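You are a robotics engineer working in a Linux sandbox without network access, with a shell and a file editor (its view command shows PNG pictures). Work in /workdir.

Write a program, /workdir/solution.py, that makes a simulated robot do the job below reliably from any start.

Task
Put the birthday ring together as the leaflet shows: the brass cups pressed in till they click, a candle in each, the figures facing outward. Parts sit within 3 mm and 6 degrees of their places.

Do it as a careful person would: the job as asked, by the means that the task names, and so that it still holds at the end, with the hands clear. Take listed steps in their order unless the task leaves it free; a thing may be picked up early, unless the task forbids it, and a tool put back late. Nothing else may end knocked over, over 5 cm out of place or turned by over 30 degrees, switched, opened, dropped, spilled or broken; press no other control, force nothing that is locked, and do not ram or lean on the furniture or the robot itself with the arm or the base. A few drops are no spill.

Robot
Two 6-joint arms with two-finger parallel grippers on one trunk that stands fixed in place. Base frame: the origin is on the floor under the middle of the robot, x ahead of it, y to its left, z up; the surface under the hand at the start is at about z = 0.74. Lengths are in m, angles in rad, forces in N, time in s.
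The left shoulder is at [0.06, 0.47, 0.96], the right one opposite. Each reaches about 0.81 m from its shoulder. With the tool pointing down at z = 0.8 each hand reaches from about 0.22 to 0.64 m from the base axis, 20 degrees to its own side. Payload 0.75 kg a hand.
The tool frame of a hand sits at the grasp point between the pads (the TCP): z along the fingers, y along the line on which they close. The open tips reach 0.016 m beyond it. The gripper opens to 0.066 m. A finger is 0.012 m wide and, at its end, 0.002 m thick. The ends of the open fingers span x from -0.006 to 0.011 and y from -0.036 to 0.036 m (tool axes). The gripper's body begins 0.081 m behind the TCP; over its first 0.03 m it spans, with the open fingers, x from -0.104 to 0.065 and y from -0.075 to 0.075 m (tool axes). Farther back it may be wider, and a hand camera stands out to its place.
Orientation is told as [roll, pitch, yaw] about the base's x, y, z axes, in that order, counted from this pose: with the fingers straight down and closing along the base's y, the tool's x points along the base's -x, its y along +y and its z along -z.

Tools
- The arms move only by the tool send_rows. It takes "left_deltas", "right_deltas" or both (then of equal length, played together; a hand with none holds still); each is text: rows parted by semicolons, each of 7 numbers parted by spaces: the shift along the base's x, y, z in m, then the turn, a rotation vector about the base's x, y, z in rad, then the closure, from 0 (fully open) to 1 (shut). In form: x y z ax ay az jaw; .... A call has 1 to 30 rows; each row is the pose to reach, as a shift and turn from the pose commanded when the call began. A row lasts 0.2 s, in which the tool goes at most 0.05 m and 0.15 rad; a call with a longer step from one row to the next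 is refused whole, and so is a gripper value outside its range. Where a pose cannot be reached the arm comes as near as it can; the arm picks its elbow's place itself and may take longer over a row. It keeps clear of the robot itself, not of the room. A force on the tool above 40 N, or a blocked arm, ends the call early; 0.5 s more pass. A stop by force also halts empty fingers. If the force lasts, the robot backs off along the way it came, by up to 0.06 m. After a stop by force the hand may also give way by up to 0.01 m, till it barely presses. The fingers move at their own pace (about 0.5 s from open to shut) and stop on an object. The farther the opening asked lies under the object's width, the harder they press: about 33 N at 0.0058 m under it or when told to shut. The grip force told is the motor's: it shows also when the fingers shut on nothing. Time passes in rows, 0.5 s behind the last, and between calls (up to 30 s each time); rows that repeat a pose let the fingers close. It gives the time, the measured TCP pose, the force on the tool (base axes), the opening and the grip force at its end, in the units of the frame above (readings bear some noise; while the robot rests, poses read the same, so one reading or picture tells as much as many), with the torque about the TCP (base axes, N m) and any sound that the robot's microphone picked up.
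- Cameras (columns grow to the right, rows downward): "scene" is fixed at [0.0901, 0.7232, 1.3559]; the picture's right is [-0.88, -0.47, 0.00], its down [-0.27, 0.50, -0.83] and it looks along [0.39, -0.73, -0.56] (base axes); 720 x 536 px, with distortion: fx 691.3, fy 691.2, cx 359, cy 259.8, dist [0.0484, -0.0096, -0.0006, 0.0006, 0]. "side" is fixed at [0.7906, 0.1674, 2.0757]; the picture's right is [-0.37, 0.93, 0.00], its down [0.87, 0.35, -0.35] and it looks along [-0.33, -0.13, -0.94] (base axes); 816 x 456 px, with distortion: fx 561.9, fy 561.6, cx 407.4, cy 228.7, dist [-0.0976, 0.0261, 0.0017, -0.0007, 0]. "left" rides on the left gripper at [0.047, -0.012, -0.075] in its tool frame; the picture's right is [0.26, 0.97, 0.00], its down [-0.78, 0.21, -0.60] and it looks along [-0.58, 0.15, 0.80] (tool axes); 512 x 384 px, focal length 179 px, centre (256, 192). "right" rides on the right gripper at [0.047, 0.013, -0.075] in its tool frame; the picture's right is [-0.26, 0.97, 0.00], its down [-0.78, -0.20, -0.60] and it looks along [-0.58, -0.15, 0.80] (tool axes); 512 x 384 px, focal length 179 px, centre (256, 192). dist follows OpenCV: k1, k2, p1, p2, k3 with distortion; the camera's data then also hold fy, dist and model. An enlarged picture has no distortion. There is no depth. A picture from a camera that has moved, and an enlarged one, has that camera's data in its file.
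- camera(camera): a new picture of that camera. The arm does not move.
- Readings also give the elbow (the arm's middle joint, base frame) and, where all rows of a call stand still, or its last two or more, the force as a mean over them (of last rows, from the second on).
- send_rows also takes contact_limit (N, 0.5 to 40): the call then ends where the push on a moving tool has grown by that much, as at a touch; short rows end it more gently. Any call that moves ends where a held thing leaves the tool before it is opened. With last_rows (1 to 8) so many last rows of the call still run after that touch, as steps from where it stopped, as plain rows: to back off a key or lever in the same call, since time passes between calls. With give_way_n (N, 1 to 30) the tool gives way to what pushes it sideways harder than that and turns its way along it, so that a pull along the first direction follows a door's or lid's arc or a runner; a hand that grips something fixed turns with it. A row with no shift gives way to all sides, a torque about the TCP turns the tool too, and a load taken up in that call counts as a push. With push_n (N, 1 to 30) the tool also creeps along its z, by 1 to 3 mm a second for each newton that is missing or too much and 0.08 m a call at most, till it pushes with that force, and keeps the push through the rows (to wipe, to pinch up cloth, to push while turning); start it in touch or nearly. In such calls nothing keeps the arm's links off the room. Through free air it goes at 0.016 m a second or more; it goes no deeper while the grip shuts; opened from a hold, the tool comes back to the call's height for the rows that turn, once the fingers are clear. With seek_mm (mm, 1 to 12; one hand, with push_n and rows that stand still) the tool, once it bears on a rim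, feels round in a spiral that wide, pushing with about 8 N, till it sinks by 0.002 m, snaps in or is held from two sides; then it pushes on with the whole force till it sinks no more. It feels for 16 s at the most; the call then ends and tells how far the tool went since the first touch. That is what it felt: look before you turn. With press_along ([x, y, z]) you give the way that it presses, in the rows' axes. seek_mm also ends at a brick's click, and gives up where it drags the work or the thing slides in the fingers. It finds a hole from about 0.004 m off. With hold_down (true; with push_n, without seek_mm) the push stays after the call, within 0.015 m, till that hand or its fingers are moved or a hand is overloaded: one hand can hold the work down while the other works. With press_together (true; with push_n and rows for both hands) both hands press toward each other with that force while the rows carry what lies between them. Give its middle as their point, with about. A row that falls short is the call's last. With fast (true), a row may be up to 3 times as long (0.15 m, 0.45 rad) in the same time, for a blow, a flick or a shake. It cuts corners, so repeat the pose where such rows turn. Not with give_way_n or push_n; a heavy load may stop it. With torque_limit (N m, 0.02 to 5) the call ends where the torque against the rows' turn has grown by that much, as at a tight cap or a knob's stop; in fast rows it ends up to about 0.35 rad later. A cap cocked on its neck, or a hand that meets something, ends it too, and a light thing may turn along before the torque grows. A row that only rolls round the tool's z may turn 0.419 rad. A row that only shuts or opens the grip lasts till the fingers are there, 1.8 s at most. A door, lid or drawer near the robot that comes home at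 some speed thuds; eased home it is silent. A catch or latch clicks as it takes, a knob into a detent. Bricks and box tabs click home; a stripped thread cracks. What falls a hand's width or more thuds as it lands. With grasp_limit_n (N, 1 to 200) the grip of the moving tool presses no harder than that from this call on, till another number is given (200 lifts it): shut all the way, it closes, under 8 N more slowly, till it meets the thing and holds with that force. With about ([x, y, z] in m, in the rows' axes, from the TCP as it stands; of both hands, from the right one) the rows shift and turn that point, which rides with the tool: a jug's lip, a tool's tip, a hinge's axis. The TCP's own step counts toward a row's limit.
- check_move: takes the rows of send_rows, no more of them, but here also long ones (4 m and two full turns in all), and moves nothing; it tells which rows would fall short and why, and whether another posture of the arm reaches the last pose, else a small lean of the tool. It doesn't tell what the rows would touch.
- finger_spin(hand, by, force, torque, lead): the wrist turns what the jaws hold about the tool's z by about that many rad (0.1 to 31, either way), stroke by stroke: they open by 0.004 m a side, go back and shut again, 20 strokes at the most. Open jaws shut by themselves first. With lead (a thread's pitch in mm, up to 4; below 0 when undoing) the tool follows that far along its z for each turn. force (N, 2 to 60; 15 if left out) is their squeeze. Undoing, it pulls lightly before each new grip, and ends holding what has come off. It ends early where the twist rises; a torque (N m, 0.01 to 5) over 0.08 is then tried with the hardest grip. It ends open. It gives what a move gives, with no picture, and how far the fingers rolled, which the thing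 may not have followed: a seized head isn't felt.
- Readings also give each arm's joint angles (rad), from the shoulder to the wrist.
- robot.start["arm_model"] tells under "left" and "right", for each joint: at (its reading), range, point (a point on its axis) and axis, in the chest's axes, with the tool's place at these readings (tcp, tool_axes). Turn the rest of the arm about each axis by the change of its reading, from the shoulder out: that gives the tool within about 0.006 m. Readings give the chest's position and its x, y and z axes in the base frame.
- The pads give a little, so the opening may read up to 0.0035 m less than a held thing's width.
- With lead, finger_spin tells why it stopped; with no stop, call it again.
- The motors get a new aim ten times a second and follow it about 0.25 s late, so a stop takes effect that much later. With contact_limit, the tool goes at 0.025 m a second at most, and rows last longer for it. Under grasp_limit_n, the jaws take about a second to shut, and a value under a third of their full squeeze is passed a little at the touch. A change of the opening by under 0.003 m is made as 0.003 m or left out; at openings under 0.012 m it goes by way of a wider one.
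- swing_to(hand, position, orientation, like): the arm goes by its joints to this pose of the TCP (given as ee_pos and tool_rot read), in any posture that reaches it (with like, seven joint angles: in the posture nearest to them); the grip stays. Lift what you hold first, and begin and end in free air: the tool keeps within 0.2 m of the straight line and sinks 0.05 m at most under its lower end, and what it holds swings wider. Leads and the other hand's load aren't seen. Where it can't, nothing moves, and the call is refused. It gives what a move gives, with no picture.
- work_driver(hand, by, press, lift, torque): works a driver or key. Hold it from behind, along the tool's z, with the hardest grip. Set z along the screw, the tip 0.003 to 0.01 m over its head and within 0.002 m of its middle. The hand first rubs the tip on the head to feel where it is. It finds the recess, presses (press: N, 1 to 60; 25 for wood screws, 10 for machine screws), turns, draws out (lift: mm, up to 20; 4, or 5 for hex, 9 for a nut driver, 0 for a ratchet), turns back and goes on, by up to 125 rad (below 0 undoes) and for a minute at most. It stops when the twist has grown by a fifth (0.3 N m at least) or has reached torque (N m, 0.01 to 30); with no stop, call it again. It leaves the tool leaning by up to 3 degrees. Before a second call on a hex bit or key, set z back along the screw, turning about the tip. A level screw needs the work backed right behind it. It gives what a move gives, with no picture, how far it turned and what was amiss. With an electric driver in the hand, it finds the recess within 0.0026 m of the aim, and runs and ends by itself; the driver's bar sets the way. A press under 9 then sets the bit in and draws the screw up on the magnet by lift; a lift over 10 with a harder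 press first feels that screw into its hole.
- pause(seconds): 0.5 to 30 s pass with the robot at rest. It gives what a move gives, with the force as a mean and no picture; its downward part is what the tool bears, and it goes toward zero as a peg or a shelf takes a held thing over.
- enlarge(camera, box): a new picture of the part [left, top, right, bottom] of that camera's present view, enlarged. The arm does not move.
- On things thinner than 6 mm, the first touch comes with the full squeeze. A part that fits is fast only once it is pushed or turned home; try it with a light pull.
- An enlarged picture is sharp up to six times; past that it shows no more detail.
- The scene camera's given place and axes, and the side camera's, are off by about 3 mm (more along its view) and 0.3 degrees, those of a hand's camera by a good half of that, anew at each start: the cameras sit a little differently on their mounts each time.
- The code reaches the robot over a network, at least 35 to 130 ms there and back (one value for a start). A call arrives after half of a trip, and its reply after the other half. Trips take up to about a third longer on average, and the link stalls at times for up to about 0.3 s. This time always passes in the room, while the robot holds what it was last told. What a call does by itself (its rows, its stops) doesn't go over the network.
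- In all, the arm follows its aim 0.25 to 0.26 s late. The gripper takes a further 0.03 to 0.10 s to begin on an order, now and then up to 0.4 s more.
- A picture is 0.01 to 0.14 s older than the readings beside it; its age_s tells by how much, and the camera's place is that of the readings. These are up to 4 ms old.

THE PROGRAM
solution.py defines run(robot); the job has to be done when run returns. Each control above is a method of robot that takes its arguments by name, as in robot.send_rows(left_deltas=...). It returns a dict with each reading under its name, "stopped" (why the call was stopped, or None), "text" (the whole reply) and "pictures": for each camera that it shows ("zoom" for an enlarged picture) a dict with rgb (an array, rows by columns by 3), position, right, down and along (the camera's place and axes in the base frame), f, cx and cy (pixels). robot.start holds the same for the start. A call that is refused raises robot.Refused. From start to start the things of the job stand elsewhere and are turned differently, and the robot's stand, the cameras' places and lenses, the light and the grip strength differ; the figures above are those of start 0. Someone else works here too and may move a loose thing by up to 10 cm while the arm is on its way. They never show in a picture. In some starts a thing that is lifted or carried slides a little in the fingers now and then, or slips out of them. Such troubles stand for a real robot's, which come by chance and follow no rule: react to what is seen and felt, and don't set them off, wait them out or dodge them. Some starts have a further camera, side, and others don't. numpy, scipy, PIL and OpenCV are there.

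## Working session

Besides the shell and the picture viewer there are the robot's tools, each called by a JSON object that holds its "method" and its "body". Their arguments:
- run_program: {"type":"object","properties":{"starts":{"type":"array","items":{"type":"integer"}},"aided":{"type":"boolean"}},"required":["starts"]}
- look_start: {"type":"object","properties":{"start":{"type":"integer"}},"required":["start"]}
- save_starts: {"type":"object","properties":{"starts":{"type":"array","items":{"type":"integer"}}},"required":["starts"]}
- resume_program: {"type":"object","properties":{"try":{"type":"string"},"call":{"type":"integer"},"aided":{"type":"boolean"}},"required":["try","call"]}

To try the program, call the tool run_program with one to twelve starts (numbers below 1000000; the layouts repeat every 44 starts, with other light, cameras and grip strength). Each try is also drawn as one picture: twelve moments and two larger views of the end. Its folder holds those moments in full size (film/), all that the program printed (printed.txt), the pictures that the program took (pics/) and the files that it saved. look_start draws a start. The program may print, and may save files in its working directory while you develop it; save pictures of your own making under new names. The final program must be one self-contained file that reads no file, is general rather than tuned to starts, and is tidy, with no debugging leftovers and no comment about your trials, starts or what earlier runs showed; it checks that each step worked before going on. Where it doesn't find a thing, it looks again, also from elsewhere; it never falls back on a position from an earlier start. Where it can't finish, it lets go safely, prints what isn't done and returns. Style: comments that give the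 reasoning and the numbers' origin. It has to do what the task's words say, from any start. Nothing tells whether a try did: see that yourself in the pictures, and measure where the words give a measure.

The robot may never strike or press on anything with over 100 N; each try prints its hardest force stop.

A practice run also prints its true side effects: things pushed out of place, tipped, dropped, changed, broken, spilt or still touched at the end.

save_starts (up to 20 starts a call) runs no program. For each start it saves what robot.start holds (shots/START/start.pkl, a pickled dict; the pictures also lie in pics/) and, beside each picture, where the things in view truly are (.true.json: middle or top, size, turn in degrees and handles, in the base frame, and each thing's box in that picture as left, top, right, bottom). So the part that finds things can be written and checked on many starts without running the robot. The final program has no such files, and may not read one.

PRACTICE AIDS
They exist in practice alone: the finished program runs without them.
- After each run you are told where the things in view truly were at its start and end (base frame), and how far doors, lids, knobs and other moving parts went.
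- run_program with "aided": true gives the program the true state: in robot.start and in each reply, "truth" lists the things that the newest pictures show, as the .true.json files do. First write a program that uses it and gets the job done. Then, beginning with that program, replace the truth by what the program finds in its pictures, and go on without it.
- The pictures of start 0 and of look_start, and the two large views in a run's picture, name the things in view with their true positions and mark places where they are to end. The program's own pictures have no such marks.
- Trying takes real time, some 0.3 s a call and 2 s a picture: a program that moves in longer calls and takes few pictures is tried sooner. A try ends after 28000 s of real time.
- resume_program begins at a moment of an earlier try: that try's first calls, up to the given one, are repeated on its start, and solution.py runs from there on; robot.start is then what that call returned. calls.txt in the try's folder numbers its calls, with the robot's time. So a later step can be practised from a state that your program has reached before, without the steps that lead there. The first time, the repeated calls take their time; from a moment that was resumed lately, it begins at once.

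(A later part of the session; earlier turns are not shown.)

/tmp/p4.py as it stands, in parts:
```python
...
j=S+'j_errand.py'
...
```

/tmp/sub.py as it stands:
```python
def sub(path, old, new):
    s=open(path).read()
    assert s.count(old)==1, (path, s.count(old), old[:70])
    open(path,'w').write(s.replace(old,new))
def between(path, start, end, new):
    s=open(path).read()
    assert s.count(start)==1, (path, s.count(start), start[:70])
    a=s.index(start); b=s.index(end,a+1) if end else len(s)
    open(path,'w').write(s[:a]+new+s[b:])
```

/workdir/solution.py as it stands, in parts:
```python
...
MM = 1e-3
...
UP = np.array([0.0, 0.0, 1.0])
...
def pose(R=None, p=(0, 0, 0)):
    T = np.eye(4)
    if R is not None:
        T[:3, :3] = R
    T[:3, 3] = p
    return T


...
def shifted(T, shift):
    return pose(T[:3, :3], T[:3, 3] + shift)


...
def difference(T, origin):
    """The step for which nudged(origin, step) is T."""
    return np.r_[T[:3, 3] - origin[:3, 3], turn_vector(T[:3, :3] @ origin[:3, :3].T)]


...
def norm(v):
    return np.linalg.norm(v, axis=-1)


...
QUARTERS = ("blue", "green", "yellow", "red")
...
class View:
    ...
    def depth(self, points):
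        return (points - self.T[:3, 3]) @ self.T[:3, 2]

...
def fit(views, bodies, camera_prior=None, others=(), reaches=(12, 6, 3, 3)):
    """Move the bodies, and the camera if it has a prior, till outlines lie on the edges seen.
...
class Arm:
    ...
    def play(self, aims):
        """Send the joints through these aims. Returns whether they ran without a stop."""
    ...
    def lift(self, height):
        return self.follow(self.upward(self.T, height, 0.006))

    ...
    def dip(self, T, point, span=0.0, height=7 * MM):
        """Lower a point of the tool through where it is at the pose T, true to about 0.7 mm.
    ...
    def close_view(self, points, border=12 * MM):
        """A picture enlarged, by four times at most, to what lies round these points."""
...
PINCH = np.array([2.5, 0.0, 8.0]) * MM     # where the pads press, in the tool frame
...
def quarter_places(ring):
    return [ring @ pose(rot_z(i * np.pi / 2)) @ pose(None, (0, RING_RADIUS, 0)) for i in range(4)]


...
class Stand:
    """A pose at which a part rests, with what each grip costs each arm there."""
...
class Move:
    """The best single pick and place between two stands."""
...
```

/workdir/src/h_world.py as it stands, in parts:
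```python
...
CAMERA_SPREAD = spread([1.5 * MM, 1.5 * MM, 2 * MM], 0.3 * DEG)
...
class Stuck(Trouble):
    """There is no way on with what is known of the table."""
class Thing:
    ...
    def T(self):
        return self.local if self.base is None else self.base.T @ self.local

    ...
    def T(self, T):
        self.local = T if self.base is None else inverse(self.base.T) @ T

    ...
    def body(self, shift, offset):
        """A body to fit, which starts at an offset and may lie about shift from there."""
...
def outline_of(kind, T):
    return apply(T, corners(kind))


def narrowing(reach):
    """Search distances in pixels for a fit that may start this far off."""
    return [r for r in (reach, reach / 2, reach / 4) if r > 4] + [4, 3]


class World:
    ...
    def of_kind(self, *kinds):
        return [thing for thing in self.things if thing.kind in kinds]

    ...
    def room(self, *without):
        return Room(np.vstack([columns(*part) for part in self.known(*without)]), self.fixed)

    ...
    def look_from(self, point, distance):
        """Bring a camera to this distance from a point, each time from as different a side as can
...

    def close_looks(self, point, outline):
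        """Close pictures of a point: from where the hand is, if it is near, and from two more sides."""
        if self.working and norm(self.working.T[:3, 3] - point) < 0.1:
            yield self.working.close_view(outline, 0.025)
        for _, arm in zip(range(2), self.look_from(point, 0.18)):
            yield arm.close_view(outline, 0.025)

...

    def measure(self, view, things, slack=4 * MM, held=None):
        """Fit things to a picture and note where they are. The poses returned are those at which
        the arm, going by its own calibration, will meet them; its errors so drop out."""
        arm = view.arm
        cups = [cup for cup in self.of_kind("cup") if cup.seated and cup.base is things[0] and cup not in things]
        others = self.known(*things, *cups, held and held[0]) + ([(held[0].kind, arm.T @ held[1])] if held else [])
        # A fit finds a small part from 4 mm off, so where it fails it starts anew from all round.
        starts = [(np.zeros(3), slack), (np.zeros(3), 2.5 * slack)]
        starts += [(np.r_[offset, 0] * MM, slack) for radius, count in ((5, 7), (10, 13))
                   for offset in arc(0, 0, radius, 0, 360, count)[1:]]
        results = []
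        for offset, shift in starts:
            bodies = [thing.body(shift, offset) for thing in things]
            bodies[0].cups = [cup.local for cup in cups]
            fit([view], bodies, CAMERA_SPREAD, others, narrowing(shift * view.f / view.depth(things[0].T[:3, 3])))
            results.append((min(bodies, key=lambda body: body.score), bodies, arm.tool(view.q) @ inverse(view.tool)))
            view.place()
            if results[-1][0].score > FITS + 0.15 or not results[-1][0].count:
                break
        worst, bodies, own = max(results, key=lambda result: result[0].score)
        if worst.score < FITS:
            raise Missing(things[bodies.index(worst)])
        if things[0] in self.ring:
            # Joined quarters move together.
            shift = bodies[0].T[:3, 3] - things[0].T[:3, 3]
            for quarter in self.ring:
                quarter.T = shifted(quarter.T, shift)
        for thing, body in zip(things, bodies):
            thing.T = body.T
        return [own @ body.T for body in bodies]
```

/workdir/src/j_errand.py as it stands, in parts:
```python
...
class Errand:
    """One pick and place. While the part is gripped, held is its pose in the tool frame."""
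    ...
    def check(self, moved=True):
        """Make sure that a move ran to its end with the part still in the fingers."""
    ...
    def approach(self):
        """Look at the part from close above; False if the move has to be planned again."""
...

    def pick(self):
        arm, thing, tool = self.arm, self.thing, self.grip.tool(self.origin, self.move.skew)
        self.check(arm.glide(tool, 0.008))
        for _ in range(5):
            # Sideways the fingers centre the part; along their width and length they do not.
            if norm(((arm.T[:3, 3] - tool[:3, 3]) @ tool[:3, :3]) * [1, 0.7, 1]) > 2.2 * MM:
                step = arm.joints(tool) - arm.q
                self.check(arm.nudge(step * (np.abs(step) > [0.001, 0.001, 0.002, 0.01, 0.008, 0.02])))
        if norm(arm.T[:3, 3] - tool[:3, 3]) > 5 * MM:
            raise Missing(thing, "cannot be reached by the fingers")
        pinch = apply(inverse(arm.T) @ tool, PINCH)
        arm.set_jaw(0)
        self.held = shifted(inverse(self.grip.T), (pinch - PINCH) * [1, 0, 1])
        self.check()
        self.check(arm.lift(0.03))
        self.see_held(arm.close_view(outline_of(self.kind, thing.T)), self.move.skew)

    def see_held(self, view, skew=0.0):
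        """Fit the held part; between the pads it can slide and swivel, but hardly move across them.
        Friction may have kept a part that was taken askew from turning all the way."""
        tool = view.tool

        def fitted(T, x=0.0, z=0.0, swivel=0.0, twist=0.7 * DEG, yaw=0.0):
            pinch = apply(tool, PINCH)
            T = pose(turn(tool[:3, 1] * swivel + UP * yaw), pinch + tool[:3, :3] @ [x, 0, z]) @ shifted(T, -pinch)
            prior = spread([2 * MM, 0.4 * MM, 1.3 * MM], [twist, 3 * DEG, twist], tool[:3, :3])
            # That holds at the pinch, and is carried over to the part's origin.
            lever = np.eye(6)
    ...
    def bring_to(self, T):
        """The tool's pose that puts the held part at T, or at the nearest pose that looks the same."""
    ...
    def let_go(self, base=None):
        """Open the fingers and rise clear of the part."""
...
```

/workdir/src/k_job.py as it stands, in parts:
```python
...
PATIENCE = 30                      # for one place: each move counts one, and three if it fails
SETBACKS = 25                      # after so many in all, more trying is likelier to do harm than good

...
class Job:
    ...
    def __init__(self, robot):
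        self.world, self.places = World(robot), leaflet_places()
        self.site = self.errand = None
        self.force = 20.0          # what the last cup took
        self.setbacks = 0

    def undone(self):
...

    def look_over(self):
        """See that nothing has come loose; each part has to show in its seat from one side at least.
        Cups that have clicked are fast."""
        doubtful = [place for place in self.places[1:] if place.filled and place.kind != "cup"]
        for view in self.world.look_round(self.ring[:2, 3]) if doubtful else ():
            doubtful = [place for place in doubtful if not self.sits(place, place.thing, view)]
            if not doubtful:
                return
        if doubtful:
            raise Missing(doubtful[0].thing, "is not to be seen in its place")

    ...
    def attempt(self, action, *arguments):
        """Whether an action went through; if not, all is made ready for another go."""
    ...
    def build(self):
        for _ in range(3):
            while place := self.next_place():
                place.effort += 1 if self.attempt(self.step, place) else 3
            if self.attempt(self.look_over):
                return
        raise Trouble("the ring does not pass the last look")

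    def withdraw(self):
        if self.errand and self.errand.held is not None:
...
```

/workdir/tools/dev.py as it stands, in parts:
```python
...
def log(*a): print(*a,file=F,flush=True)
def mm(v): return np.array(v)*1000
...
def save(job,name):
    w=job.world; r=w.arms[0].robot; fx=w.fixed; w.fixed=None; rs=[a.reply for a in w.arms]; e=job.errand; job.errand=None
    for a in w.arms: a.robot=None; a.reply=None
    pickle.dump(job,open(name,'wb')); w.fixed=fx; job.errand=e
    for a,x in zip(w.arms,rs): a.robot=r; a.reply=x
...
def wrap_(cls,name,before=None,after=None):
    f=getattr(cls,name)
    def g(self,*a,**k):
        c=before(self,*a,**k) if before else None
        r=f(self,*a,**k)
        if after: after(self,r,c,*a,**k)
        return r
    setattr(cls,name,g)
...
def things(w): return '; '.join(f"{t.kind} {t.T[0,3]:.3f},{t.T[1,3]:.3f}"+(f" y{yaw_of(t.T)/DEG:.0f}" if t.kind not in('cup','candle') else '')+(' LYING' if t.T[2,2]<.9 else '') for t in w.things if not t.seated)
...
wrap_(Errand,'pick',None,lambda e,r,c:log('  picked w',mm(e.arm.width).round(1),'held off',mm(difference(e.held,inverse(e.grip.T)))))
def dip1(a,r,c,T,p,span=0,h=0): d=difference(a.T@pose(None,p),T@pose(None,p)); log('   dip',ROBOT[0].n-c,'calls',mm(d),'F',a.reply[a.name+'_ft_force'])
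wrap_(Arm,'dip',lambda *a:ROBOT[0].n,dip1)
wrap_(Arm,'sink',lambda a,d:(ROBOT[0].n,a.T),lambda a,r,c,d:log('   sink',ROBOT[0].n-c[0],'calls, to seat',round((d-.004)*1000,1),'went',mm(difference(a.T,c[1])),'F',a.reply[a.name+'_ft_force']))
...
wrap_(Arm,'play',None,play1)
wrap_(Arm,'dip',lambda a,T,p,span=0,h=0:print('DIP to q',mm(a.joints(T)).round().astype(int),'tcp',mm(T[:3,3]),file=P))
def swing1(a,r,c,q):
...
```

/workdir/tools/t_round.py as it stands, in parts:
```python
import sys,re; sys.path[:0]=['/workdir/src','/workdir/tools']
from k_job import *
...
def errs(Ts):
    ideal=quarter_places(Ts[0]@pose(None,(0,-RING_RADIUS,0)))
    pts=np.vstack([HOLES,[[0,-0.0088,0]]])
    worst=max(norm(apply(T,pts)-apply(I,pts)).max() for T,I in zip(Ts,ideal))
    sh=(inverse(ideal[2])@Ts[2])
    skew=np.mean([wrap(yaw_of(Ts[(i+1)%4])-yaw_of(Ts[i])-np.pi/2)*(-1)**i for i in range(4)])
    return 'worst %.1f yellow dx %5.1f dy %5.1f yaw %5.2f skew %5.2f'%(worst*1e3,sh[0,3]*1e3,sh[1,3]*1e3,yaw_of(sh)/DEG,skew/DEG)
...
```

```bash
cd /workdir && cp -r src keep/src_052 && cat > /tmp/w/e1.py <<'EOF'
import sys; sys.path[:0]=['/workdir/tools']
from sub import sub, between
H='src/h_world.py'; E='src/j_errand.py'; K='src/k_job.py'
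sub(H,'''    def measure(self, view, things, slack=4 * MM, held=None):
        """Fit things to a picture and note where they are. The poses returned are those at which
        the arm, going by its own calibration, will meet them; its errors so drop out."""
        arm = view.arm
        cups = [cup for cup in self.of_kind("cup") if cup.seated and cup.base is things[0] and cup not in things]
''','''    def measure(self, view, things, slack=4 * MM, held=None, more=()):
        """Fit things to a picture, and to more from the same place, and note where they are. The poses
        returned are those at which the arm, by its own calibration, will meet them; its errors so drop out."""
        arm, views = view.arm, [view, *more]
        cups = [cup for cup in self.of_kind("cup") if cup.seated and cup.base in things and cup not in things]
''')
sub(H,'''            bodies[0].cups = [cup.local for cup in cups]
            fit([view], bodies, CAMERA_SPREAD, others, narrowing(shift * view.f / view.depth(things[0].T[:3, 3])))
''','''            for thing, body in zip(things, bodies):
                body.cups = [cup.local for cup in cups if cup.base is thing]
            fit(views, bodies, CAMERA_SPREAD, others, narrowing(shift * view.f / view.depth(things[0].T[:3, 3])))
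''')
sub(H,'''            view.place()
            if results''','''            for each in views:
                each.place()
            if results''')
sub(H,'''    def close_looks(self, point, outline):''','''    def see_ring(self):
        """Measure the quarters against each other, in one enlarged picture of each from over their middle."""
        ring = self.ring
        arm = next(self.look_from(np.mean([quarter.T[:3, 3] for quarter in ring], 0), 0.27), None)
        if arm is None:
            raise Stuck("no camera can be brought over the ring")
        first, *more = (arm.close_view(outline_of(quarter.kind, quarter.T), 6 * MM) for quarter in ring)
        self.measure(first, ring, more=more)

    def close_looks(self, point, outline):''')
sub(E,'''    def pick(self):
        arm, thing, tool =''','''    def grasp(self):
        arm, thing, tool =''')
sub(E,'''        self.check()
        self.check(arm.lift(0.03))
        self.see_held(arm.close_view(outline_of(self.kind, thing.T)), self.move.skew)
''','''        self.check()

    def pick(self):
        self.grasp()
        self.check(self.arm.lift(0.03))
        self.see_held(self.arm.close_view(outline_of(self.kind, self.thing.T)), self.move.skew)

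    def draw(self, shift):
        """Slide a part of the ring a little way along the table, without taking it out of its seat."""
        self.origin = pose(self.move.start[:3, :3], self.origin[:3, 3])
        self.grasp()
        self.arm.dip(self.bring_to(shifted(self.origin, shift + UP * MM)), PINCH, height=1 * MM)
        self.let_go(self.thing.base)
''')
sub(K,'''    def look_over(self):''','''    def square(self):
        """Whatever is put in may push the ring out of square, by up to 5 mm, since its joints have play.
        The yellow quarter is then drawn back along its chord, by its figure once candles stand round it."""
        world, across = self.world, self.places[2].thing
        place = next(place for place in self.places[::-1] if place.filled and place.kind in ("yellow", "five"))
        for draws_left in range(4, -1, -1):
            world.see_ring()
            chord, goal = across.T[:3, 0], quarter_places(self.ring)[2]
            self.shear = (goal[:3, 3] - across.T[:3, 3]) @ chord
            if abs(self.shear) < SQUARE or not draws_left:
                return
            handle, drawn = place.thing, shifted(across.T, chord * self.shear)
            if handle.base:
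                handle.local = place.seat
            stand = Stand(world, handle.kind, handle.T, world.room(handle))
            if np.isinf(stand.costs.min()):
                return
            errand = self.errand = Errand(world, handle, Move(world, stand, stand, True))
            if errand.approach():
                errand.draw(chord * self.shear)
                handle.local, across.T = place.seat, drawn

    def look_over(self):''')
sub(K,'''SETBACKS = 25 ''','''SQUARE = 1.2 * MM                  # with the joints' other play, that keeps every part within 2.5 mm
SETBACKS = 25 ''')
sub(K,'''        self.setbacks = 0
''','''        self.shear = 0.0           # how far the ring was last seen out of square
        self.setbacks = 0
''')
sub(K,'''                place.effort += 1 if self.attempt(self.step, place) else 3
            if self.attempt(self.look_over):
                return
''','''                place.effort += 1 if self.attempt(self.step, place) else 3
                if place.done and place in (self.places[3], self.places[8]):
                    self.attempt(self.square)
            if (not self.places[3].filled or self.attempt(self.square)) and self.attempt(self.look_over):
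                return
''')
EOF
python3 /tmp/w/e1.py && cat >> tools/dev.py <<'EOF'
# ring squareness
from t_round import errs
def ring1(w,r,c): log('  RING call',ROBOT[0].n,errs([q.T for k in QUARTERS for q in w.of_kind(k)]))
wrap_(World,'see_ring',None,ring1)
def grasp1(e,r,c): e.gr=e.arm.T
wrap_(Errand,'grasp',None,grasp1)
wrap_(Errand,'draw',lambda e,s:log('  DRAW',e.kind,mm(s)),None)
wrap_(Errand,'let_go',lambda e,*a:log('   let go, moved since grasp',mm(difference(e.arm.T,e.gr))) if hasattr(e,'gr') and norm(e.arm.T[:3,3]-e.gr[:3,3])<.015 else None)
wrap_(Job,'square',lambda j:(save(j,f'j{ROBOT[0].n}.pkl'),log('SQUARE call',ROBOT[0].n)))
def each_step():
    wrap_(Job,'step',None,lambda j,r,c,p:j.world.see_ring() if j.places[3].filled and p not in (j.places[3],j.places[-1]) else None)
def end_looks():
    def more(j,r,c):
        w=j.world; ring=w.ring
        for _,arm in zip(range(3),w.look_from(j.ring[:3,3],0.27)):
            v=[arm.close_view(outline_of(q.kind,q.T),6*MM) for q in ring]
            try: w.measure(v[0],ring,more=v[1:]); log('  END RING',errs([q.T for k in QUARTERS for q in w.of_kind(k)]))
            except Trouble as t: log('  END RING',t)
    wrap_(Job,'look_over',None,more)
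EOF
grep -n "^def main" -A3 tools/dev.py | head; printf "import sys; sys.path[:0]=['/workdir/tools']\nimport dev\ndev.each_step(); dev.end_looks()\ndef run(robot): dev.main(robot)\n" > solution.py; cd /tmp/w && python3 -c "
import sys; sys.path[:0]=['/workdir/tools']
import dev; dev.each_step(); dev.end_looks(); print('ok')"; cd /workdir
```

```text
101:def main(robot,resume=None,call=0,most=10**6):
102-    robot=ROBOT[0]=Spy(robot); robot.n=call; robot.most=call+most; t0=time.process_time()
103-    job=JOB[0]=restore(robot,resume) if resume else Job(robot)
104-    try:
ok
```

{"method": "run_program", "body": {"starts": [4,13,7,14]}}

```text
start 4: the program ran to its end; ended at 718 s after 484 calls; force stops 0; side effects: none; picture: runs/053_start4/film.png
truly, at the start (base frame, m): ring quarter middle [0.568, -0.118, 0.749], turned 86.0 degrees; ring quarter middle [0.463, 0.205, 0.749], turned -173.0 degrees; ring quarter middle [0.31, 0.024, 0.749], turned -99.0 degrees; ring quarter middle [0.503, 0.055, 0.749], turned 155.0 degrees; birthday candle middle [0.575, -0.254, 0.785], turned 180.0 degrees; birthday candle middle [0.575, -0.293, 0.785], turned 180.0 degrees; birthday candle middle [0.575, -0.332, 0.785], turned 180.0 degrees; birthday candle middle [0.575, -0.371, 0.785], turned 180.0 degrees; birthday candle middle [0.575, -0.41, 0.785], turned 180.0 degrees; heart figure middle [0.512, -0.411, 0.764], turned 19.0 degrees; flower figure middle [0.457, -0.09, 0.768], turned -27.0 degrees; five figure middle [0.524, -0.361, 0.771], turned 95.0 degrees; brass candle cup middle [0.289, -0.133, 0.752], turned -4.0 degrees; brass candle cup middle [0.363, -0.189, 0.752], turned 135.0 degrees; brass candle cup middle [0.355, -0.286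, 0.752], turned 19.0 degrees; brass candle cup middle [0.487, -0.188, 0.752], turned 144.0 degrees
truly, at the end (base frame, m): ring quarter middle [0.395, -0.072, 0.749], turned -147.0 degrees; ring quarter middle [0.419, 0.031, 0.749], turned -59.0 degrees; ring quarter middle [0.318, 0.054, 0.749], turned 33.0 degrees; ring quarter middle [0.294, -0.049, 0.749], turned 121.0 degrees; birthday candle middle [0.575, -0.254, 0.785], turned 180.0 degrees; birthday candle middle [0.575, -0.293, 0.785], turned 180.0 degrees; birthday candle middle [0.575, -0.332, 0.785], turned 180.0 degrees; birthday candle middle [0.575, -0.371, 0.785], turned 180.0 degrees; birthday candle middle [0.575, -0.41, 0.785], turned 180.0 degrees; heart figure middle [0.512, -0.411, 0.764], turned 19.0 degrees; flower figure middle [0.291, -0.201, 0.768], turned 46.0 degrees; five figure middle [0.524, -0.361, 0.771], turned 95.0 degrees; brass candle cup middle [0.37, -0.091, 0.761], turned -19.0 degrees; brass candle cup middle [0.405, 0.059, 0.761], turned -52.0 degrees; brass candle cup middle [0.275, -0.023, 0.761], turned 55.0 degrees; brass candle cup middle [0.29, 0.039, 0.761], turned 134.0 degrees
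CRASH
undone 8

start 13: the program ran to its end; ended at 738 s after 502 calls; force stops 0; side effects: none; picture: runs/053_start13/film.png
truly, at the start (base frame, m): ring quarter middle [0.579, 0.114, 0.749], turned 104.0 degrees; ring quarter middle [0.445, 0.025, 0.749], turned 125.0 degrees; ring quarter middle [0.36, 0.299, 0.749], turned -92.0 degrees; ring quarter middle [0.5, 0.348, 0.749], turned -95.0 degrees; birthday candle middle [0.605, -0.118, 0.785], turned 177.0 degrees; birthday candle middle [0.603, -0.157, 0.785], turned 177.0 degrees; birthday candle middle [0.602, -0.196, 0.785], turned 177.0 degrees; birthday candle middle [0.6, -0.235, 0.785], turned 177.0 degrees; birthday candle middle [0.598, -0.274, 0.785], turned 177.0 degrees; heart figure middle [0.376, -0.265, 0.764], turned -151.0 degrees; flower figure middle [0.444, -0.234, 0.768], turned 112.0 degrees; five figure middle [0.382, -0.19, 0.771], turned 74.0 degrees; brass candle cup middle [0.434, -0.294, 0.752], turned -131.0 degrees; brass candle cup middle [0.453, -0.084, 0.752], turned -174.0 degrees; brass candle cup middle [0.33, 0.038, 0.752], turned -81.0 degrees; brass candle cup middle [0.384, -0.1, 0.752], turned -110.0 degrees
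truly, at the end (base frame, m): ring quarter middle [0.335, -0.008, 0.749], turned 90.0 degrees; ring quarter middle [0.409, -0.081, 0.749], turned -179.0 degrees; ring quarter middle [0.483, -0.006, 0.749], turned -90.0 degrees; ring quarter middle [0.409, 0.067, 0.749], turned 1.0 degrees; birthday candle middle [0.605, -0.118, 0.785], turned 177.0 degrees; birthday candle middle [0.603, -0.157, 0.785], turned 177.0 degrees; birthday candle middle [0.602, -0.196, 0.785], turned 177.0 degrees; birthday candle middle [0.6, -0.235, 0.785], turned 177.0 degrees; birthday candle middle [0.598, -0.274, 0.785], turned 177.0 degrees; heart figure middle [0.376, -0.265, 0.764], turned -151.0 degrees; flower figure middle [0.444, -0.234, 0.768], turned 112.0 degrees; five figure middle [0.382, -0.19, 0.771], turned 74.0 degrees; brass candle cup middle [0.441, -0.083, 0.761], turned 166.0 degrees; brass candle cup middle [0.378, -0.084, 0.761], turned -136.0 degrees; brass candle cup middle [0.486, 0.026, 0.761], turned 89.0 degrees; brass candle cup middle [0.332, 0.023, 0.761], turned -115.0 degrees
CRASH
undone 8

start 7: the program ran to its end; ended at 4020 s after 2143 calls; force stops 0; side effects: none; picture: runs/053_start7/film.png
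truly, at the start (base frame, m): ring quarter middle [0.536, -0.005, 0.749], turned 82.0 degrees; ring quarter middle [0.594, 0.185, 0.749], turned -99.0 degrees; ring quarter middle [0.361, 0.167, 0.749], turned -82.0 degrees; ring quarter middle [0.474, 0.174, 0.749], turned -93.0 degrees; birthday candle middle [0.632, -0.198, 0.785], turned 178.0 degrees; birthday candle middle [0.63, -0.237, 0.785], turned 178.0 degrees; birthday candle middle [0.629, -0.276, 0.785], turned 178.0 degrees; birthday candle middle [0.627, -0.315, 0.785], turned 178.0 degrees; birthday candle middle [0.626, -0.354, 0.785], turned 178.0 degrees; heart figure middle [0.568, -0.305, 0.764], turned 121.0 degrees; flower figure middle [0.545, -0.135, 0.768], turned 15.0 degrees; five figure middle [0.442, -0.27, 0.771], turned -47.0 degrees; brass candle cup middle [0.387, -0.055, 0.752], turned -79.0 degrees; brass candle cup middle [0.341, -0.209, 0.752], turned 79.0 degrees; brass candle cup middle [0.39, -0.268, 0.752], turned 9.0 degrees; brass candle cup middle [0.4, 0.046, 0.752], turned -15.0 degrees
truly, at the end (base frame, m): ring quarter middle [0.401, -0.16, 0.749], turned 180.0 degrees; ring quarter middle [0.476, -0.087, 0.749], turned -91.0 degrees; ring quarter middle [0.404, -0.012, 0.749], turned 0.0 degrees; ring quarter middle [0.328, -0.086, 0.749], turned 89.0 degrees; birthday candle middle [0.64, -0.196, 0.785], turned 152.0 degrees; birthday candle middle [0.635, -0.236, 0.785], turned 174.0 degrees; birthday candle middle [0.63, -0.274, 0.785], turned 174.0 degrees; birthday candle middle [0.626, -0.313, 0.785], turned 173.0 degrees; birthday candle middle [0.621, -0.351, 0.785], turned 173.0 degrees; heart figure middle [0.568, -0.305, 0.764], turned 121.0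 degrees; flower figure middle [0.545, -0.135, 0.768], turned 15.0 degrees; five figure middle [0.442, -0.27, 0.771], turned -47.0 degrees; brass candle cup middle [0.479, -0.055, 0.761], turned 64.0 degrees; brass candle cup middle [0.369, -0.162, 0.761], turned 78.0 degrees; brass candle cup middle [0.478, -0.118, 0.761], turned 57.0 degrees; brass candle cup middle [0.445, -0.01, 0.768], turned 126.0 degrees
undone 9

start 14: the program ran to its end; ended at 827 s after 544 calls; force stops 0; side effects: none; picture: runs/053_start14/film.png
truly, at the start (base frame, m): ring quarter middle [0.561, 0.022, 0.749], turned -3.0 degrees; ring quarter middle [0.586, 0.234, 0.749], turned 102.0 degrees; ring quarter middle [0.36, 0.163, 0.749], turned -121.0 degrees; ring quarter middle [0.485, 0.254, 0.749], turned -86.0 degrees; birthday candle middle [0.585, -0.115, 0.785], turned -168.0 degrees; birthday candle middle [0.593, -0.153, 0.785], turned -168.0 degrees; birthday candle middle [0.601, -0.191, 0.785], turned -168.0 degrees; birthday candle middle [0.61, -0.23, 0.785], turned -168.0 degrees; birthday candle middle [0.618, -0.268, 0.785], turned -168.0 degrees; heart figure middle [0.335, -0.087, 0.764], turned 87.0 degrees; flower figure middle [0.444, -0.038, 0.768], turned -165.0 degrees; five figure middle [0.434, -0.225, 0.771], turned -43.0 degrees; brass candle cup middle [0.459, -0.284, 0.752], turned -75.0 degrees; brass candle cup middle [0.391, -0.312, 0.752], turned -17.0 degrees; brass candle cup middle [0.563, 0.117, 0.752], turned -138.0 degrees; brass candle cup middle [0.34, -0.216, 0.752], turned 168.0 degrees
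truly, at the end (base frame, m): ring quarter middle [0.363, 0.002, 0.749], turned 30.0 degrees; ring quarter middle [0.336, -0.099, 0.749], turned 120.0 degrees; ring quarter middle [0.437, -0.126, 0.749], turned -150.0 degrees; ring quarter middle [0.464, -0.025, 0.749], turned -60.0 degrees; birthday candle middle [0.585, -0.115, 0.785], turned -168.0 degrees; birthday candle middle [0.593, -0.153, 0.785], turned -168.0 degrees; birthday candle middle [0.601, -0.191, 0.785], turned -168.0 degrees; birthday candle middle [0.61, -0.23, 0.785], turned -168.0 degrees; birthday candle middle [0.618, -0.268, 0.785], turned -168.0 degrees; heart figure middle [0.455, 0.108, 0.764], turned 135.0 degrees; flower figure middle [0.331, 0.066, 0.768], turned -135.0 degrees; five figure middle [0.434, -0.225, 0.771], turned -43.0 degrees; brass candle cup middle [0.466, -0.112, 0.761], turned -6.0 degrees; brass candle cup middle [0.482, -0.051, 0.761], turned -147.0 degrees; brass candle cup middle [0.389, 0.02, 0.761], turned -48.0 degrees; brass candle cup middle [0.318, -0.073, 0.761], turned 169.0 degrees
CRASH
undone 8
```

```bash
cd /workdir && tail -14 runs/053_start4/log.txt; for s in 4 13 14 7; do echo == $s; grep -E "^STEP|RING|DRAW|SQUARE|PRINT|let go" runs/053_start$s/log.txt | sed -n '/the red quarter ring/,$p' | cut -c1-130 | head -34; done
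```

```text
    ~~~~~~~~~~~^^^^^^^^^^^^^^^^^^^^
  File "/workdir/tools/dev.py", line 54, in g
    r=f(self,*a,**k)
  File "/workdir/src/j_errand.py", line 76, in draw
    self.arm.dip(self.bring_to(shifted(self.origin, shift + UP * MM)), PINCH, height=1 * MM)
    ~~~~~~~~~~~~^^^^^^^^^^^^^^^^^^^^^^^^^^^^^^^^^^^^^^^^^^^^^^^^^^^^^^^^^^^^^^^^^^^^^^^^^^^^
  File "/workdir/tools/dev.py", line 53, in g
    c=before(self,*a,**k) if before else None
      ~~~~~~^^^^^^^^^^^^^
TypeError: <lambda>() got an unexpected keyword argument 'height'

   sink 1 calls, to seat -1.0 went [ 0.1 -0.1 -0.  -0.2  2.2  1.9] F [-6.5, 9.7, 17.0]
GIVE UP holds False w 45.1
END 484 t 718.3 cpu 71 ['a candle in the blue quarter', 'a candle in the green quarter', 'a candle in the green quarter', 'a candle in the yellow quarter', 'a candle in the red quarter', 'a five in the yellow quarter', 'a flower in the blue quarter', 'a heart in the red quarter']
== 4
STEP call 153 t 264 the red quarter ring [355. -14.] -149
SQUARE call 180
  RING call 187 worst 1.1 yellow dx  -0.3 dy  -0.1 yaw  0.28 skew  0.06
STEP call 187 t 308 a cup in the blue quarter ring [355.3 -14.2] -149
  RING call 226 worst 0.8 yellow dx   0.3 dy   0.6 yaw -0.13 skew -0.14
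STEP call 226 t 359 a cup in the blue quarter ring [356.6 -16.9] -148
  RING call 262 worst 1.0 yellow dx   0.1 dy   0.9 yaw -0.06 skew -0.13
STEP call 262 t 407 a cup in the green quarter ring [356.6 -16.9] -148
  RING call 291 worst 1.5 yellow dx  -0.9 dy   0.9 yaw -0.07 skew  0.59
STEP call 291 t 443 a cup in the green quarter ring [357.5 -15.6] -148
  RING call 305 worst 1.4 yellow dx   0.4 dy   1.0 yaw -0.77 skew  0.29
STEP call 305 t 458 a cup in the green quarter ring [357.3 -15.4] -148
  RING call 346 worst 4.5 yellow dx   4.5 dy   0.0 yaw -0.53 skew -2.00
STEP call 346 t 508 a cup in the green quarter ring [355.3 -13.6] -147
  RING call 365 worst 4.4 yellow dx   4.3 dy  -0.1 yaw -0.13 skew -2.15
STEP call 365 t 541 a cup in the yellow quarter ring [354.7 -12.4] -147
  RING call 399 worst 3.2 yellow dx   3.0 dy   0.7 yaw  0.17 skew -1.59
STEP call 399 t 586 a cup in the yellow quarter ring [356.3 -12.9] -148
  RING call 420 worst 3.5 yellow dx   3.4 dy   0.3 yaw -0.02 skew -1.55
STEP call 420 t 619 a cup in the red quarter ring [355.3 -11.2] -148
  RING call 449 worst 2.6 yellow dx   2.4 dy   0.1 yaw  0.43 skew -1.56
STEP call 449 t 661 a cup in the red quarter ring [356.1 -13.3] -148
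  RING call 467 worst 2.6 yellow dx   2.4 dy   0.1 yaw  0.42 skew -1.60
SQUARE call 467
  RING call 473 worst 2.7 yellow dx   2.4 dy   0.1 yaw  0.40 skew -1.59
  DRAW yellow [-2.  -1.3  0. ]
== 13
STEP call 183 t 294 the red quarter ring [404.9  -8.1] 90
PRINT Looking again, since the red quarter is not where it was.
STEP call 200 t 315 the red quarter ring [404.9  -8.1] 90
SQUARE call 229
  RING call 235 worst 1.4 yellow dx   0.0 dy   0.4 yaw  0.09 skew -0.24
STEP call 235 t 362 a cup in the blue quarter ring [403.9 -10.3] 90
  RING call 264 worst 1.3 yellow dx   0.2 dy   0.7 yaw  0.33 skew -0.08
STEP call 264 t 402 a cup in the blue quarter ring [403.3 -11.3] 89
  RING call 288 worst 1.1 yellow dx  -0.1 dy   0.5 yaw  0.29 skew -0.02
STEP call 288 t 440 a cup in the green quarter ring [403.7 -10.6] 89
  RING call 316 worst 1.1 yellow dx   0.7 dy   0.1 yaw -0.12 skew -0.26
STEP call 316 t 479 a cup in the green quarter ring [404.5 -11.9] 90
  RING call 332 worst 1.2 yellow dx   1.0 dy   0.3 yaw -0.25 skew -0.30
STEP call 332 t 502 a cup in the green quarter ring [404.5 -11.6] 90
  RING call 360 worst 0.9 yellow dx   0.3 dy   0.3 yaw -0.33 skew -0.01
STEP call 360 t 542 a cup in the green quarter ring [404.7 -11.3] 90
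  RING call 375 worst 1.0 yellow dx   0.6 dy   0.3 yaw -0.19 skew -0.21
STEP call 375 t 564 a cup in the yellow quarter ring [404.9 -11.4] 90
  RING call 406 worst 1.5 yellow dx   0.6 dy   1.2 yaw -0.30 skew  0.06
STEP call 406 t 606 a cup in the yellow quarter ring [404.6 -10.8] 90
  RING call 434 worst 2.0 yellow dx  -1.7 dy   0.9 yaw  0.33 skew  0.60
STEP call 434 t 635 a cup in the red quarter ring [403.6 -10.7] 89
  RING call 462 worst 2.4 yellow dx  -1.6 dy   0.8 yaw -0.41 skew  0.79
STEP call 462 t 674 a cup in the red quarter ring [404.9 -10.4] 90
  RING call 483 worst 2.5 yellow dx  -2.4 dy   0.7 yaw  0.11 skew  0.68
SQUARE call 483
  RING call 489 worst 2.4 yellow dx  -2.3 dy   0.8 yaw  0.19 skew  0.64
  DRAW yellow [-0.  -2.3 -0. ]
== 14
STEP call 216 t 376 the red quarter ring [402.9 -63.5] 30
SQUARE call 244
  RING call 251 worst 1.3 yellow dx  -1.1 dy   0.4 yaw  0.08 skew  0.39
STEP call 251 t 424 a cup in the blue quarter ring [402.3 -62. ] 30
PRINT Looking again, since the cup is not where it was.
STEP call 273 t 467 a cup in the blue quarter ring [402.3 -62. ] 30
  RING call 304 worst 1.1 yellow dx   1.1 dy  -0.0 yaw -0.01 skew -0.54
STEP call 304 t 516 a cup in the blue quarter ring [403.2 -61.1] 30
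  RING call 324 worst 1.4 yellow dx   1.1 dy   0.1 yaw  0.16 skew -0.66
STEP call 324 t 542 a cup in the green quarter ring [403.8 -61.1] 30
  RING call 355 worst 2.1 yellow dx   0.5 dy   0.1 yaw  1.20 skew -0.32
STEP call 355 t 583 a cup in the green quarter ring [402.8 -61.7] 30
  RING call 373 worst 1.7 yellow dx   1.5 dy   0.2 yaw  0.01 skew -0.65
STEP call 373 t 608 a cup in the green quarter ring [403.5 -61. ] 31
  RING call 401 worst 3.0 yellow dx   2.9 dy   0.0 yaw -0.25 skew -1.33
STEP call 401 t 643 a cup in the green quarter ring [403.4 -61.8] 31
  RING call 416 worst 3.0 yellow dx   2.9 dy   0.3 yaw -0.24 skew -1.18
STEP call 416 t 666 a cup in the yellow quarter ring [403.4 -61.1] 31
  RING call 443 worst 3.3 yellow dx   3.2 dy   0.0 yaw -0.33 skew -1.09
STEP call 443 t 699 a cup in the yellow quarter ring [404.4 -60.8] 31
  RING call 465 worst 3.0 yellow dx   2.8 dy  -0.2 yaw -0.28 skew -1.10
STEP call 465 t 727 a cup in the red quarter ring [404.2 -61.1] 31
  RING call 496 worst 2.4 yellow dx   2.2 dy   0.1 yaw -0.67 skew -0.50
STEP call 496 t 766 a cup in the red quarter ring [403.6 -60.9] 31
  RING call 527 worst 2.2 yellow dx   1.8 dy   0.4 yaw -0.64 skew -0.35
SQUARE call 527
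  RING call 533 worst 2.1 yellow dx   1.6 dy   0.5 yaw -0.55 skew -0.32
  DRAW yellow [ 1.4  0.8 -0. ]
== 7
STEP call 192 t 322 the red quarter ring [396.1 -87.9] 179
SQUARE call 219
  RING call 225 worst 0.8 yellow dx  -0.5 dy   0.5 yaw  0.13 skew  0.15
STEP call 225 t 369 a cup in the blue quarter ring [397.  -86.8] 179
  RING call 252 worst 0.8 yellow dx  -0.2 dy  -0.1 yaw  0.14 skew -0.03
STEP call 252 t 403 a cup in the blue quarter ring [395.2 -88.3] 179
  RING call 276 worst 0.9 yellow dx  -0.2 dy  -0.3 yaw  0.24 skew -0.01
STEP call 276 t 430 a cup in the green quarter ring [395.1 -87.7] 179
  RING call 302 worst 1.2 yellow dx   0.1 dy   0.1 yaw  0.62 skew -0.26
STEP call 302 t 461 a cup in the green quarter ring [394.6 -87.6] 179
  RING call 316 worst 1.1 yellow dx  -0.1 dy   0.1 yaw  0.61 skew -0.24
STEP call 316 t 476 a cup in the green quarter ring [395.1 -87.9] 179
PRINT Looking again, since the cup slipped out of the fingers.
STEP call 486 t 794 a cup in the green quarter ring [396.  -86.8] 179
  RING call 516 worst 3.1 yellow dx   3.0 dy  -0.4 yaw -0.28 skew -1.16
STEP call 516 t 859 a cup in the green quarter ring [394.8 -85. ] 180
  RING call 531 worst 3.0 yellow dx   2.9 dy   0.3 yaw  0.31 skew -1.31
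STEP call 531 t 879 a cup in the yellow quarter ring [394.9 -87. ] 180
  RING call 558 worst 3.2 yellow dx   3.0 dy   0.8 yaw -0.18 skew -0.90
STEP call 558 t 910 a cup in the yellow quarter ring [394.8 -87.6] 180
  RING call 571 worst 2.5 yellow dx   2.4 dy   0.4 yaw  0.06 skew -0.91
STEP call 571 t 925 a cup in the red quarter ring [394.3 -87.6] 180
PRINT Looking again, since no cup is to be seen.
STEP call 696 t 1154 a cup in the red quarter ring [395.5 -86.7] -180
PRINT Looking again, since no cup is to be seen.
STEP call 820 t 1408 a cup in the red quarter ring [395.8 -86.7] -180
PRINT Looking again, since no cup is to be seen.
STEP call 944 t 1664 a cup in the red quarter ring [395.3 -86.1] 180
PRINT Looking again, since no cup is to be seen.
STEP call 1068 t 1917 a cup in the red quarter ring [395.5 -87.1] -180
PRINT Looking again, since no cup is to be seen.
STEP call 1192 t 2171 a cup in the red quarter ring [395.6 -86.7] -180
PRINT Looking again, since no cup is to be seen.
STEP call 1316 t 2423 a cup in the red quarter ring [395.4 -86.3] 180
```

```bash
cd /workdir && sed -i 's/lambda \*a:ROBOT\[0\].n,dip1)/lambda *a,**k:ROBOT[0].n,dip1)/; s/def dip1(a,r,c,T,p,span=0,h=0)/def dip1(a,r,c,T,p,span=0,height=0)/; s/lambda a,T,p,span=0,h=0:print/lambda a,T,p,span=0,height=0:print/' tools/dev.py; sed -n '/STEP call 316/,/STEP call 696/p' runs/053_start7/log.txt | cut -c1-200
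```

```text
STEP call 316 t 476 a cup in the green quarter ring [395.1 -87.9] 179
  pick cup right lean 24 w 25.0 final True  [393.4  46. ] -> [472.3 -57.6] elbow 1.10 1.16 
   fit o54 cup 0.98/129 [-1.5 -0.9 -0.  -0.1 -0.1  0. ]
   fit o55 cup 0.99/113 [-0.6  0.1  0.4 -7.7 -0.8  0.8]
  picked w 22.8 held off [ 2.  -0.6 -0.9 -0.4 -7.7 -1.1]
    >> 325 send_rows stopped in row 9 (right hand): the held thing left the tool; the commanded pose is now the measured one
PRINT Looking again, since the cup slipped out of the fingers.
GIVE UP holds False w 0.0
FIND AGAIN cup call 328
   find cup 3 [69 35 0.446,-0.004]
   find cup 6 [64 43 0.461,-0.011 L] [47 15 0.478,-0.017 L]
   find blue 18 [92 88 0.395,-0.169] [47 17 0.457,-0.154]
   find green 18 [92 88 0.479,-0.088] [50 36 0.454,-0.147]
   find yellow 18 [98 88 0.398,-0.005] [54 35 0.460,-0.032]
   find red 18 [98 89 0.314,-0.085] [52 25 0.325,-0.022]
   find five 18 [100 80 0.436,-0.270]
   find flower 18 [99 92 0.539,-0.135] [61 38 0.267,-0.280]
   find heart 18 [99 92 0.562,-0.305] [51 25 0.613,-0.325 L]
   find cup 18 [98 100 0.426,-0.339] [92 96 0.320,-0.264] [99 50 0.592,0.350] [98 44 0.622,0.375 L] [88 40 0.687,0.014 L] [78 45 0.699,0.021 L]
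   find candle 18 [99 99 0.625,-0.198] [99 99 0.623,-0.237] [99 99 0.622,-0.276] [99 99 0.622,-0.315] [99 97 0.622,-0.354] [74 75 0.630,-0.319]
   find blue 36 [94 96 0.395,-0.169] [49 36 0.336,-0.145]
   find green 36 [94 91 0.479,-0.088]
   find yellow 36 [98 85 0.398,-0.005] [53 29 0.461,-0.033]
   find red 36 [98 94 0.314,-0.085] [49 21 0.325,-0.022]
   find five 36 [100 78 0.436,-0.270]
   find flower 36 [99 92 0.539,-0.135] [49 26 0.563,0.427 L]
   find heart 36 [99 91 0.562,-0.305]
   find cup 36 [98 99 0.426,-0.339] [94 99 0.320,-0.263] [100 51 0.584,0.338 L] [99 44 0.598,0.333 L] [80 45 0.700,0.025 L] [89 36 0.689,0.008 L]
   find candle 36 [99 100 0.621,-0.276] [99 100 0.622,-0.314] [99 100 0.621,-0.353] [100 99 0.626,-0.198] [99 98 0.622,-0.237] [68 72 0.626,-0.358]
SURVEY five 0.436,-0.270 y133; flower 0.539,-0.135 y13; heart 0.562,-0.305 y122; cup 0.426,-0.339; cup 0.320,-0.263; candle 0.621,-0.276; candle 0.622,-0.314; candle 0.621,-0.353; candle 0.626,-0.198;
STEP call 486 t 794 a cup in the green quarter ring [396.  -86.8] 179
  pick cup right lean 16 w 25.0 final True  [ 320.  -263.5] -> [473.1 -56.4] elbow 1.93 1.14 
   fit o56 cup 1.00/124 [-1.3 -1.6 -0.   0.  -0.1 -0. ]
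   fit o57 cup 0.88/106 [  0.   -0.8   0.4   3.  -10.7   1. ]
  picked w 23.2 held off [  1.6  -0.7   1.2   3.  -10.7  -0.2]
   fit o58 green 0.96/206 [-1.2  0.2  0.  -0.3 -0.1 -2.5]
   fit o59 cup 0.98/106 [-0.   0.1 -0.2  2.6 -1.3  0.1]
   dip 5 calls [-0.5 -0.3 -1.6 -2.5 -1.6  1.5] F [-3.9, -4.6, 4.7]
   sink 3 calls, to seat 7.4 went [ 2.   2.2 -8.4 12.2 -6.7 -1.2] F [0.7, 1.8, 8.3]
   fit o60 green 0.93/141 [ 1.   0.5  0.   0.  -0.  -6.6] cup 0.96/120 [-1.2 -0.3 -0.4 -5.4 18.2  0. ]
  misfit a cup in the green quarter 1.4 mm 1.6 deg
   fit o61 blue 0.99/470 [ 0.8  1.  -0.   0.2 -0.3 21.2] green 0.96/812 [ 0.2  1.4  0.  -0.9 -0.   7.3] yellow 0.92/453 [ 0.5  0.5 -0.   0.2 -0.4  5.7] red 0.99/401 [ 0.2  0.2  0.   0.2  0.4 -3.1]
  RING call 516 worst 3.1 yellow dx   3.0 dy  -0.4 yaw -0.28 skew -1.16
STEP call 516 t 859 a cup in the green quarter ring [394.8 -85. ] 180
   fit o62 green 0.96/232 [ 0.  -1.6  0.  -0.1  0.8 -5.5]
   dip 3 calls [-1.  -1.4 -3.3 -3.6  1.7  1.2] F [-13.1, -13.5, 3.0]
    >> 524 send_rows heard: snap
   press 26.0 clicked True [-0.2 -0.5 -1.1 -3.9  3.1  2. ]
   fit o63 blue 0.92/645 [-0.1 -0.4 -0.1 -0.2  0.3 -1.3] green 0.97/433 [ 0.1 -0.2  0.   0.1 -0.5  5.3] yellow 0.87/396 [-0.   0.3  0.   0.4  0.1  8.9] red 0.92/554 [ 0.3 -0.5  0.  -0.1  0.1  2.4]
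  RING call 531 worst 3.0 yellow dx   2.9 dy   0.3 yaw  0.31 skew -1.31
STEP call 531 t 879 a cup in the yellow quarter ring [394.9 -87. ] 180
  pick cup right lean -8 w 25.0 final True  [ 425.7 -338.9] -> [366.6 -11.1] elbow 2.05 1.23 
   fit o64 cup 1.00/176 [ -1.2  -1.6  -0.    0.1  -0.2 -12.2]
   fit o65 cup 0.98/153 [  1.1  -0.5   1.   -1.5 -17.4   0.5]
  picked w 23.6 held off [ -0.4  -1.   -1.1   9.7 -14.4  -1.9]
   fit o66 yellow 0.91/218 [-1.3 -1.   0.   0.   0.  -1.4]
   fit o67 cup 0.99/152 [ 0.  -0.  -0.  -1.8 -0.9  0.1]
   dip 3 calls [ 0.3 -0.6 -3.  -3.6 -0.6 -0.1] F [-8.7, -11.0, 3.1]
   sink 2 calls, to seat 6.0 went [ 0.6  1.3 -7.1  4.4 -0.7  0.4] F [0.9, 1.1, 11.5]
   fit o68 yellow 1.00/181 [-0.3  0.2  0.  -0.1  0.2 -3.3] cup 0.90/125 [-0.2 -0.  -0.4  3.4 -4.1  9.5]
  misfit a cup in the yellow quarter 1.2 mm 1.4 deg
   fit o69 blue 0.97/649 [ 1.6  0.3 -0.1 -0.1  0.6  0.9] green 0.97/374 [ 1.4  0.4  0.   0.2 -0.3  5.1] yellow 0.87/448 [ 1.6  0.8  0.  -0.2  0.1 -3. ] red 0.99/554 [ 1.5  0.4  0.  -0.2  0.3  2.5]
  RING call 558 worst 3.2 yellow dx   3.0 dy   0.8 yaw -0.18 skew -0.90
STEP call 558 t 910 a cup in the yellow quarter ring [394.8 -87.6] 180
   fit o70 yellow 1.00/262 [-1.3 -1.2  0.   0.4  0.2 -3.5]
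   dip 2 calls [-0.3  0.5 -3.6  1.8  4.8  0.4] F [-5.7, -9.1, 2.7]
    >> 564 send_rows heard: snap
   press 26.0 clicked True [-0.6 -0.7 -1.6 -5.  -0.2  0.9]
   fit o71 blue 0.95/472 [ 0.8  1.2  0.  -0.1  0.2 -0.9] green 0.97/352 [ 0.6  1.1 -0.   0.1 -0.2  0.1] yellow 0.87/439 [0.3 0.8 0.  0.1 0.2 6.8] red 0.97/631 [ 0.8  1.2 -0.  -0.1 -0.   2.3]
  RING call 571 worst 2.5 yellow dx   2.4 dy   0.4 yaw  0.06 skew -0.91
STEP call 571 t 925 a cup in the red quarter ring [394.3 -87.6] 180
PRINT Looking again, since no cup is to be seen.
   find blue 18 [93 86 0.396,-0.169] [47 22 0.458,-0.156]
   find green 18 [87 82 0.480,-0.086] [48 35 0.453,-0.147]
   find yellow 18 [94 88 0.398,-0.003] [52 19 0.468,-0.028]
   find red 18 [99 90 0.314,-0.086] [49 16 0.326,-0.015]
   find five 18 [99 82 0.437,-0.270]
   find flower 18 [99 94 0.538,-0.135] [49 23 0.600,0.391 L]
   find heart 18 [99 92 0.562,-0.305] [48 33 0.542,-0.283]
   find cup 18 [99 52 0.593,0.347 L] [99 46 0.616,0.375 L] [89 49 0.683,0.011 L] [78 42 0.701,0.028 L] [92 34 0.617,0.389 L] [71 37 0.695,-0.189 L]
   find candle 18 [99 100 0.625,-0.276] [99 99 0.625,-0.236] [99 99 0.626,-0.197] [99 99 0.623,-0.315] [99 99 0.622,-0.354] [68 91 0.612,-0.313]
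   find blue 36 [94 93 0.396,-0.169] [47 19 0.460,-0.159]
   find green 36 [88 89 0.480,-0.086]
   find yellow 36 [95 89 0.399,-0.003] [46 15 0.470,-0.034]
   find red 36 [99 92 0.314,-0.086] [52 21 0.327,-0.023]
   find five 36 [99 82 0.436,-0.270]
   find flower 36 [99 94 0.539,-0.135] [49 23 0.600,0.392 L]
   find heart 36 [99 93 0.562,-0.305] [58 25 0.572,-0.326]
   find cup 36 [100 40 0.611,0.364 L] [88 41 0.697,0.019 L] [84 40 0.588,0.342 L] [99 33 0.601,0.368 L] [74 41 0.677,-0.187 L] [77 37 0.701,0.026 L]
   find candle 36 [100 100 0.624,-0.237] [100 100 0.624,-0.315] [100 100 0.620,-0.354] [100 99 0.625,-0.198] [100 99 0.621,-0.276] [73 77 0.628,-0.317]
SURVEY five 0.436,-0.270 y133; flower 0.539,-0.135 y14; heart 0.562,-0.305 y122; candle 0.624,-0.237; candle 0.624,-0.315; candle 0.620,-0.354; candle 0.625,-0.198; candle 0.621,-0.276
STEP call 696 t 1154 a cup in the red quarter ring [395.5 -86.7] -180
```

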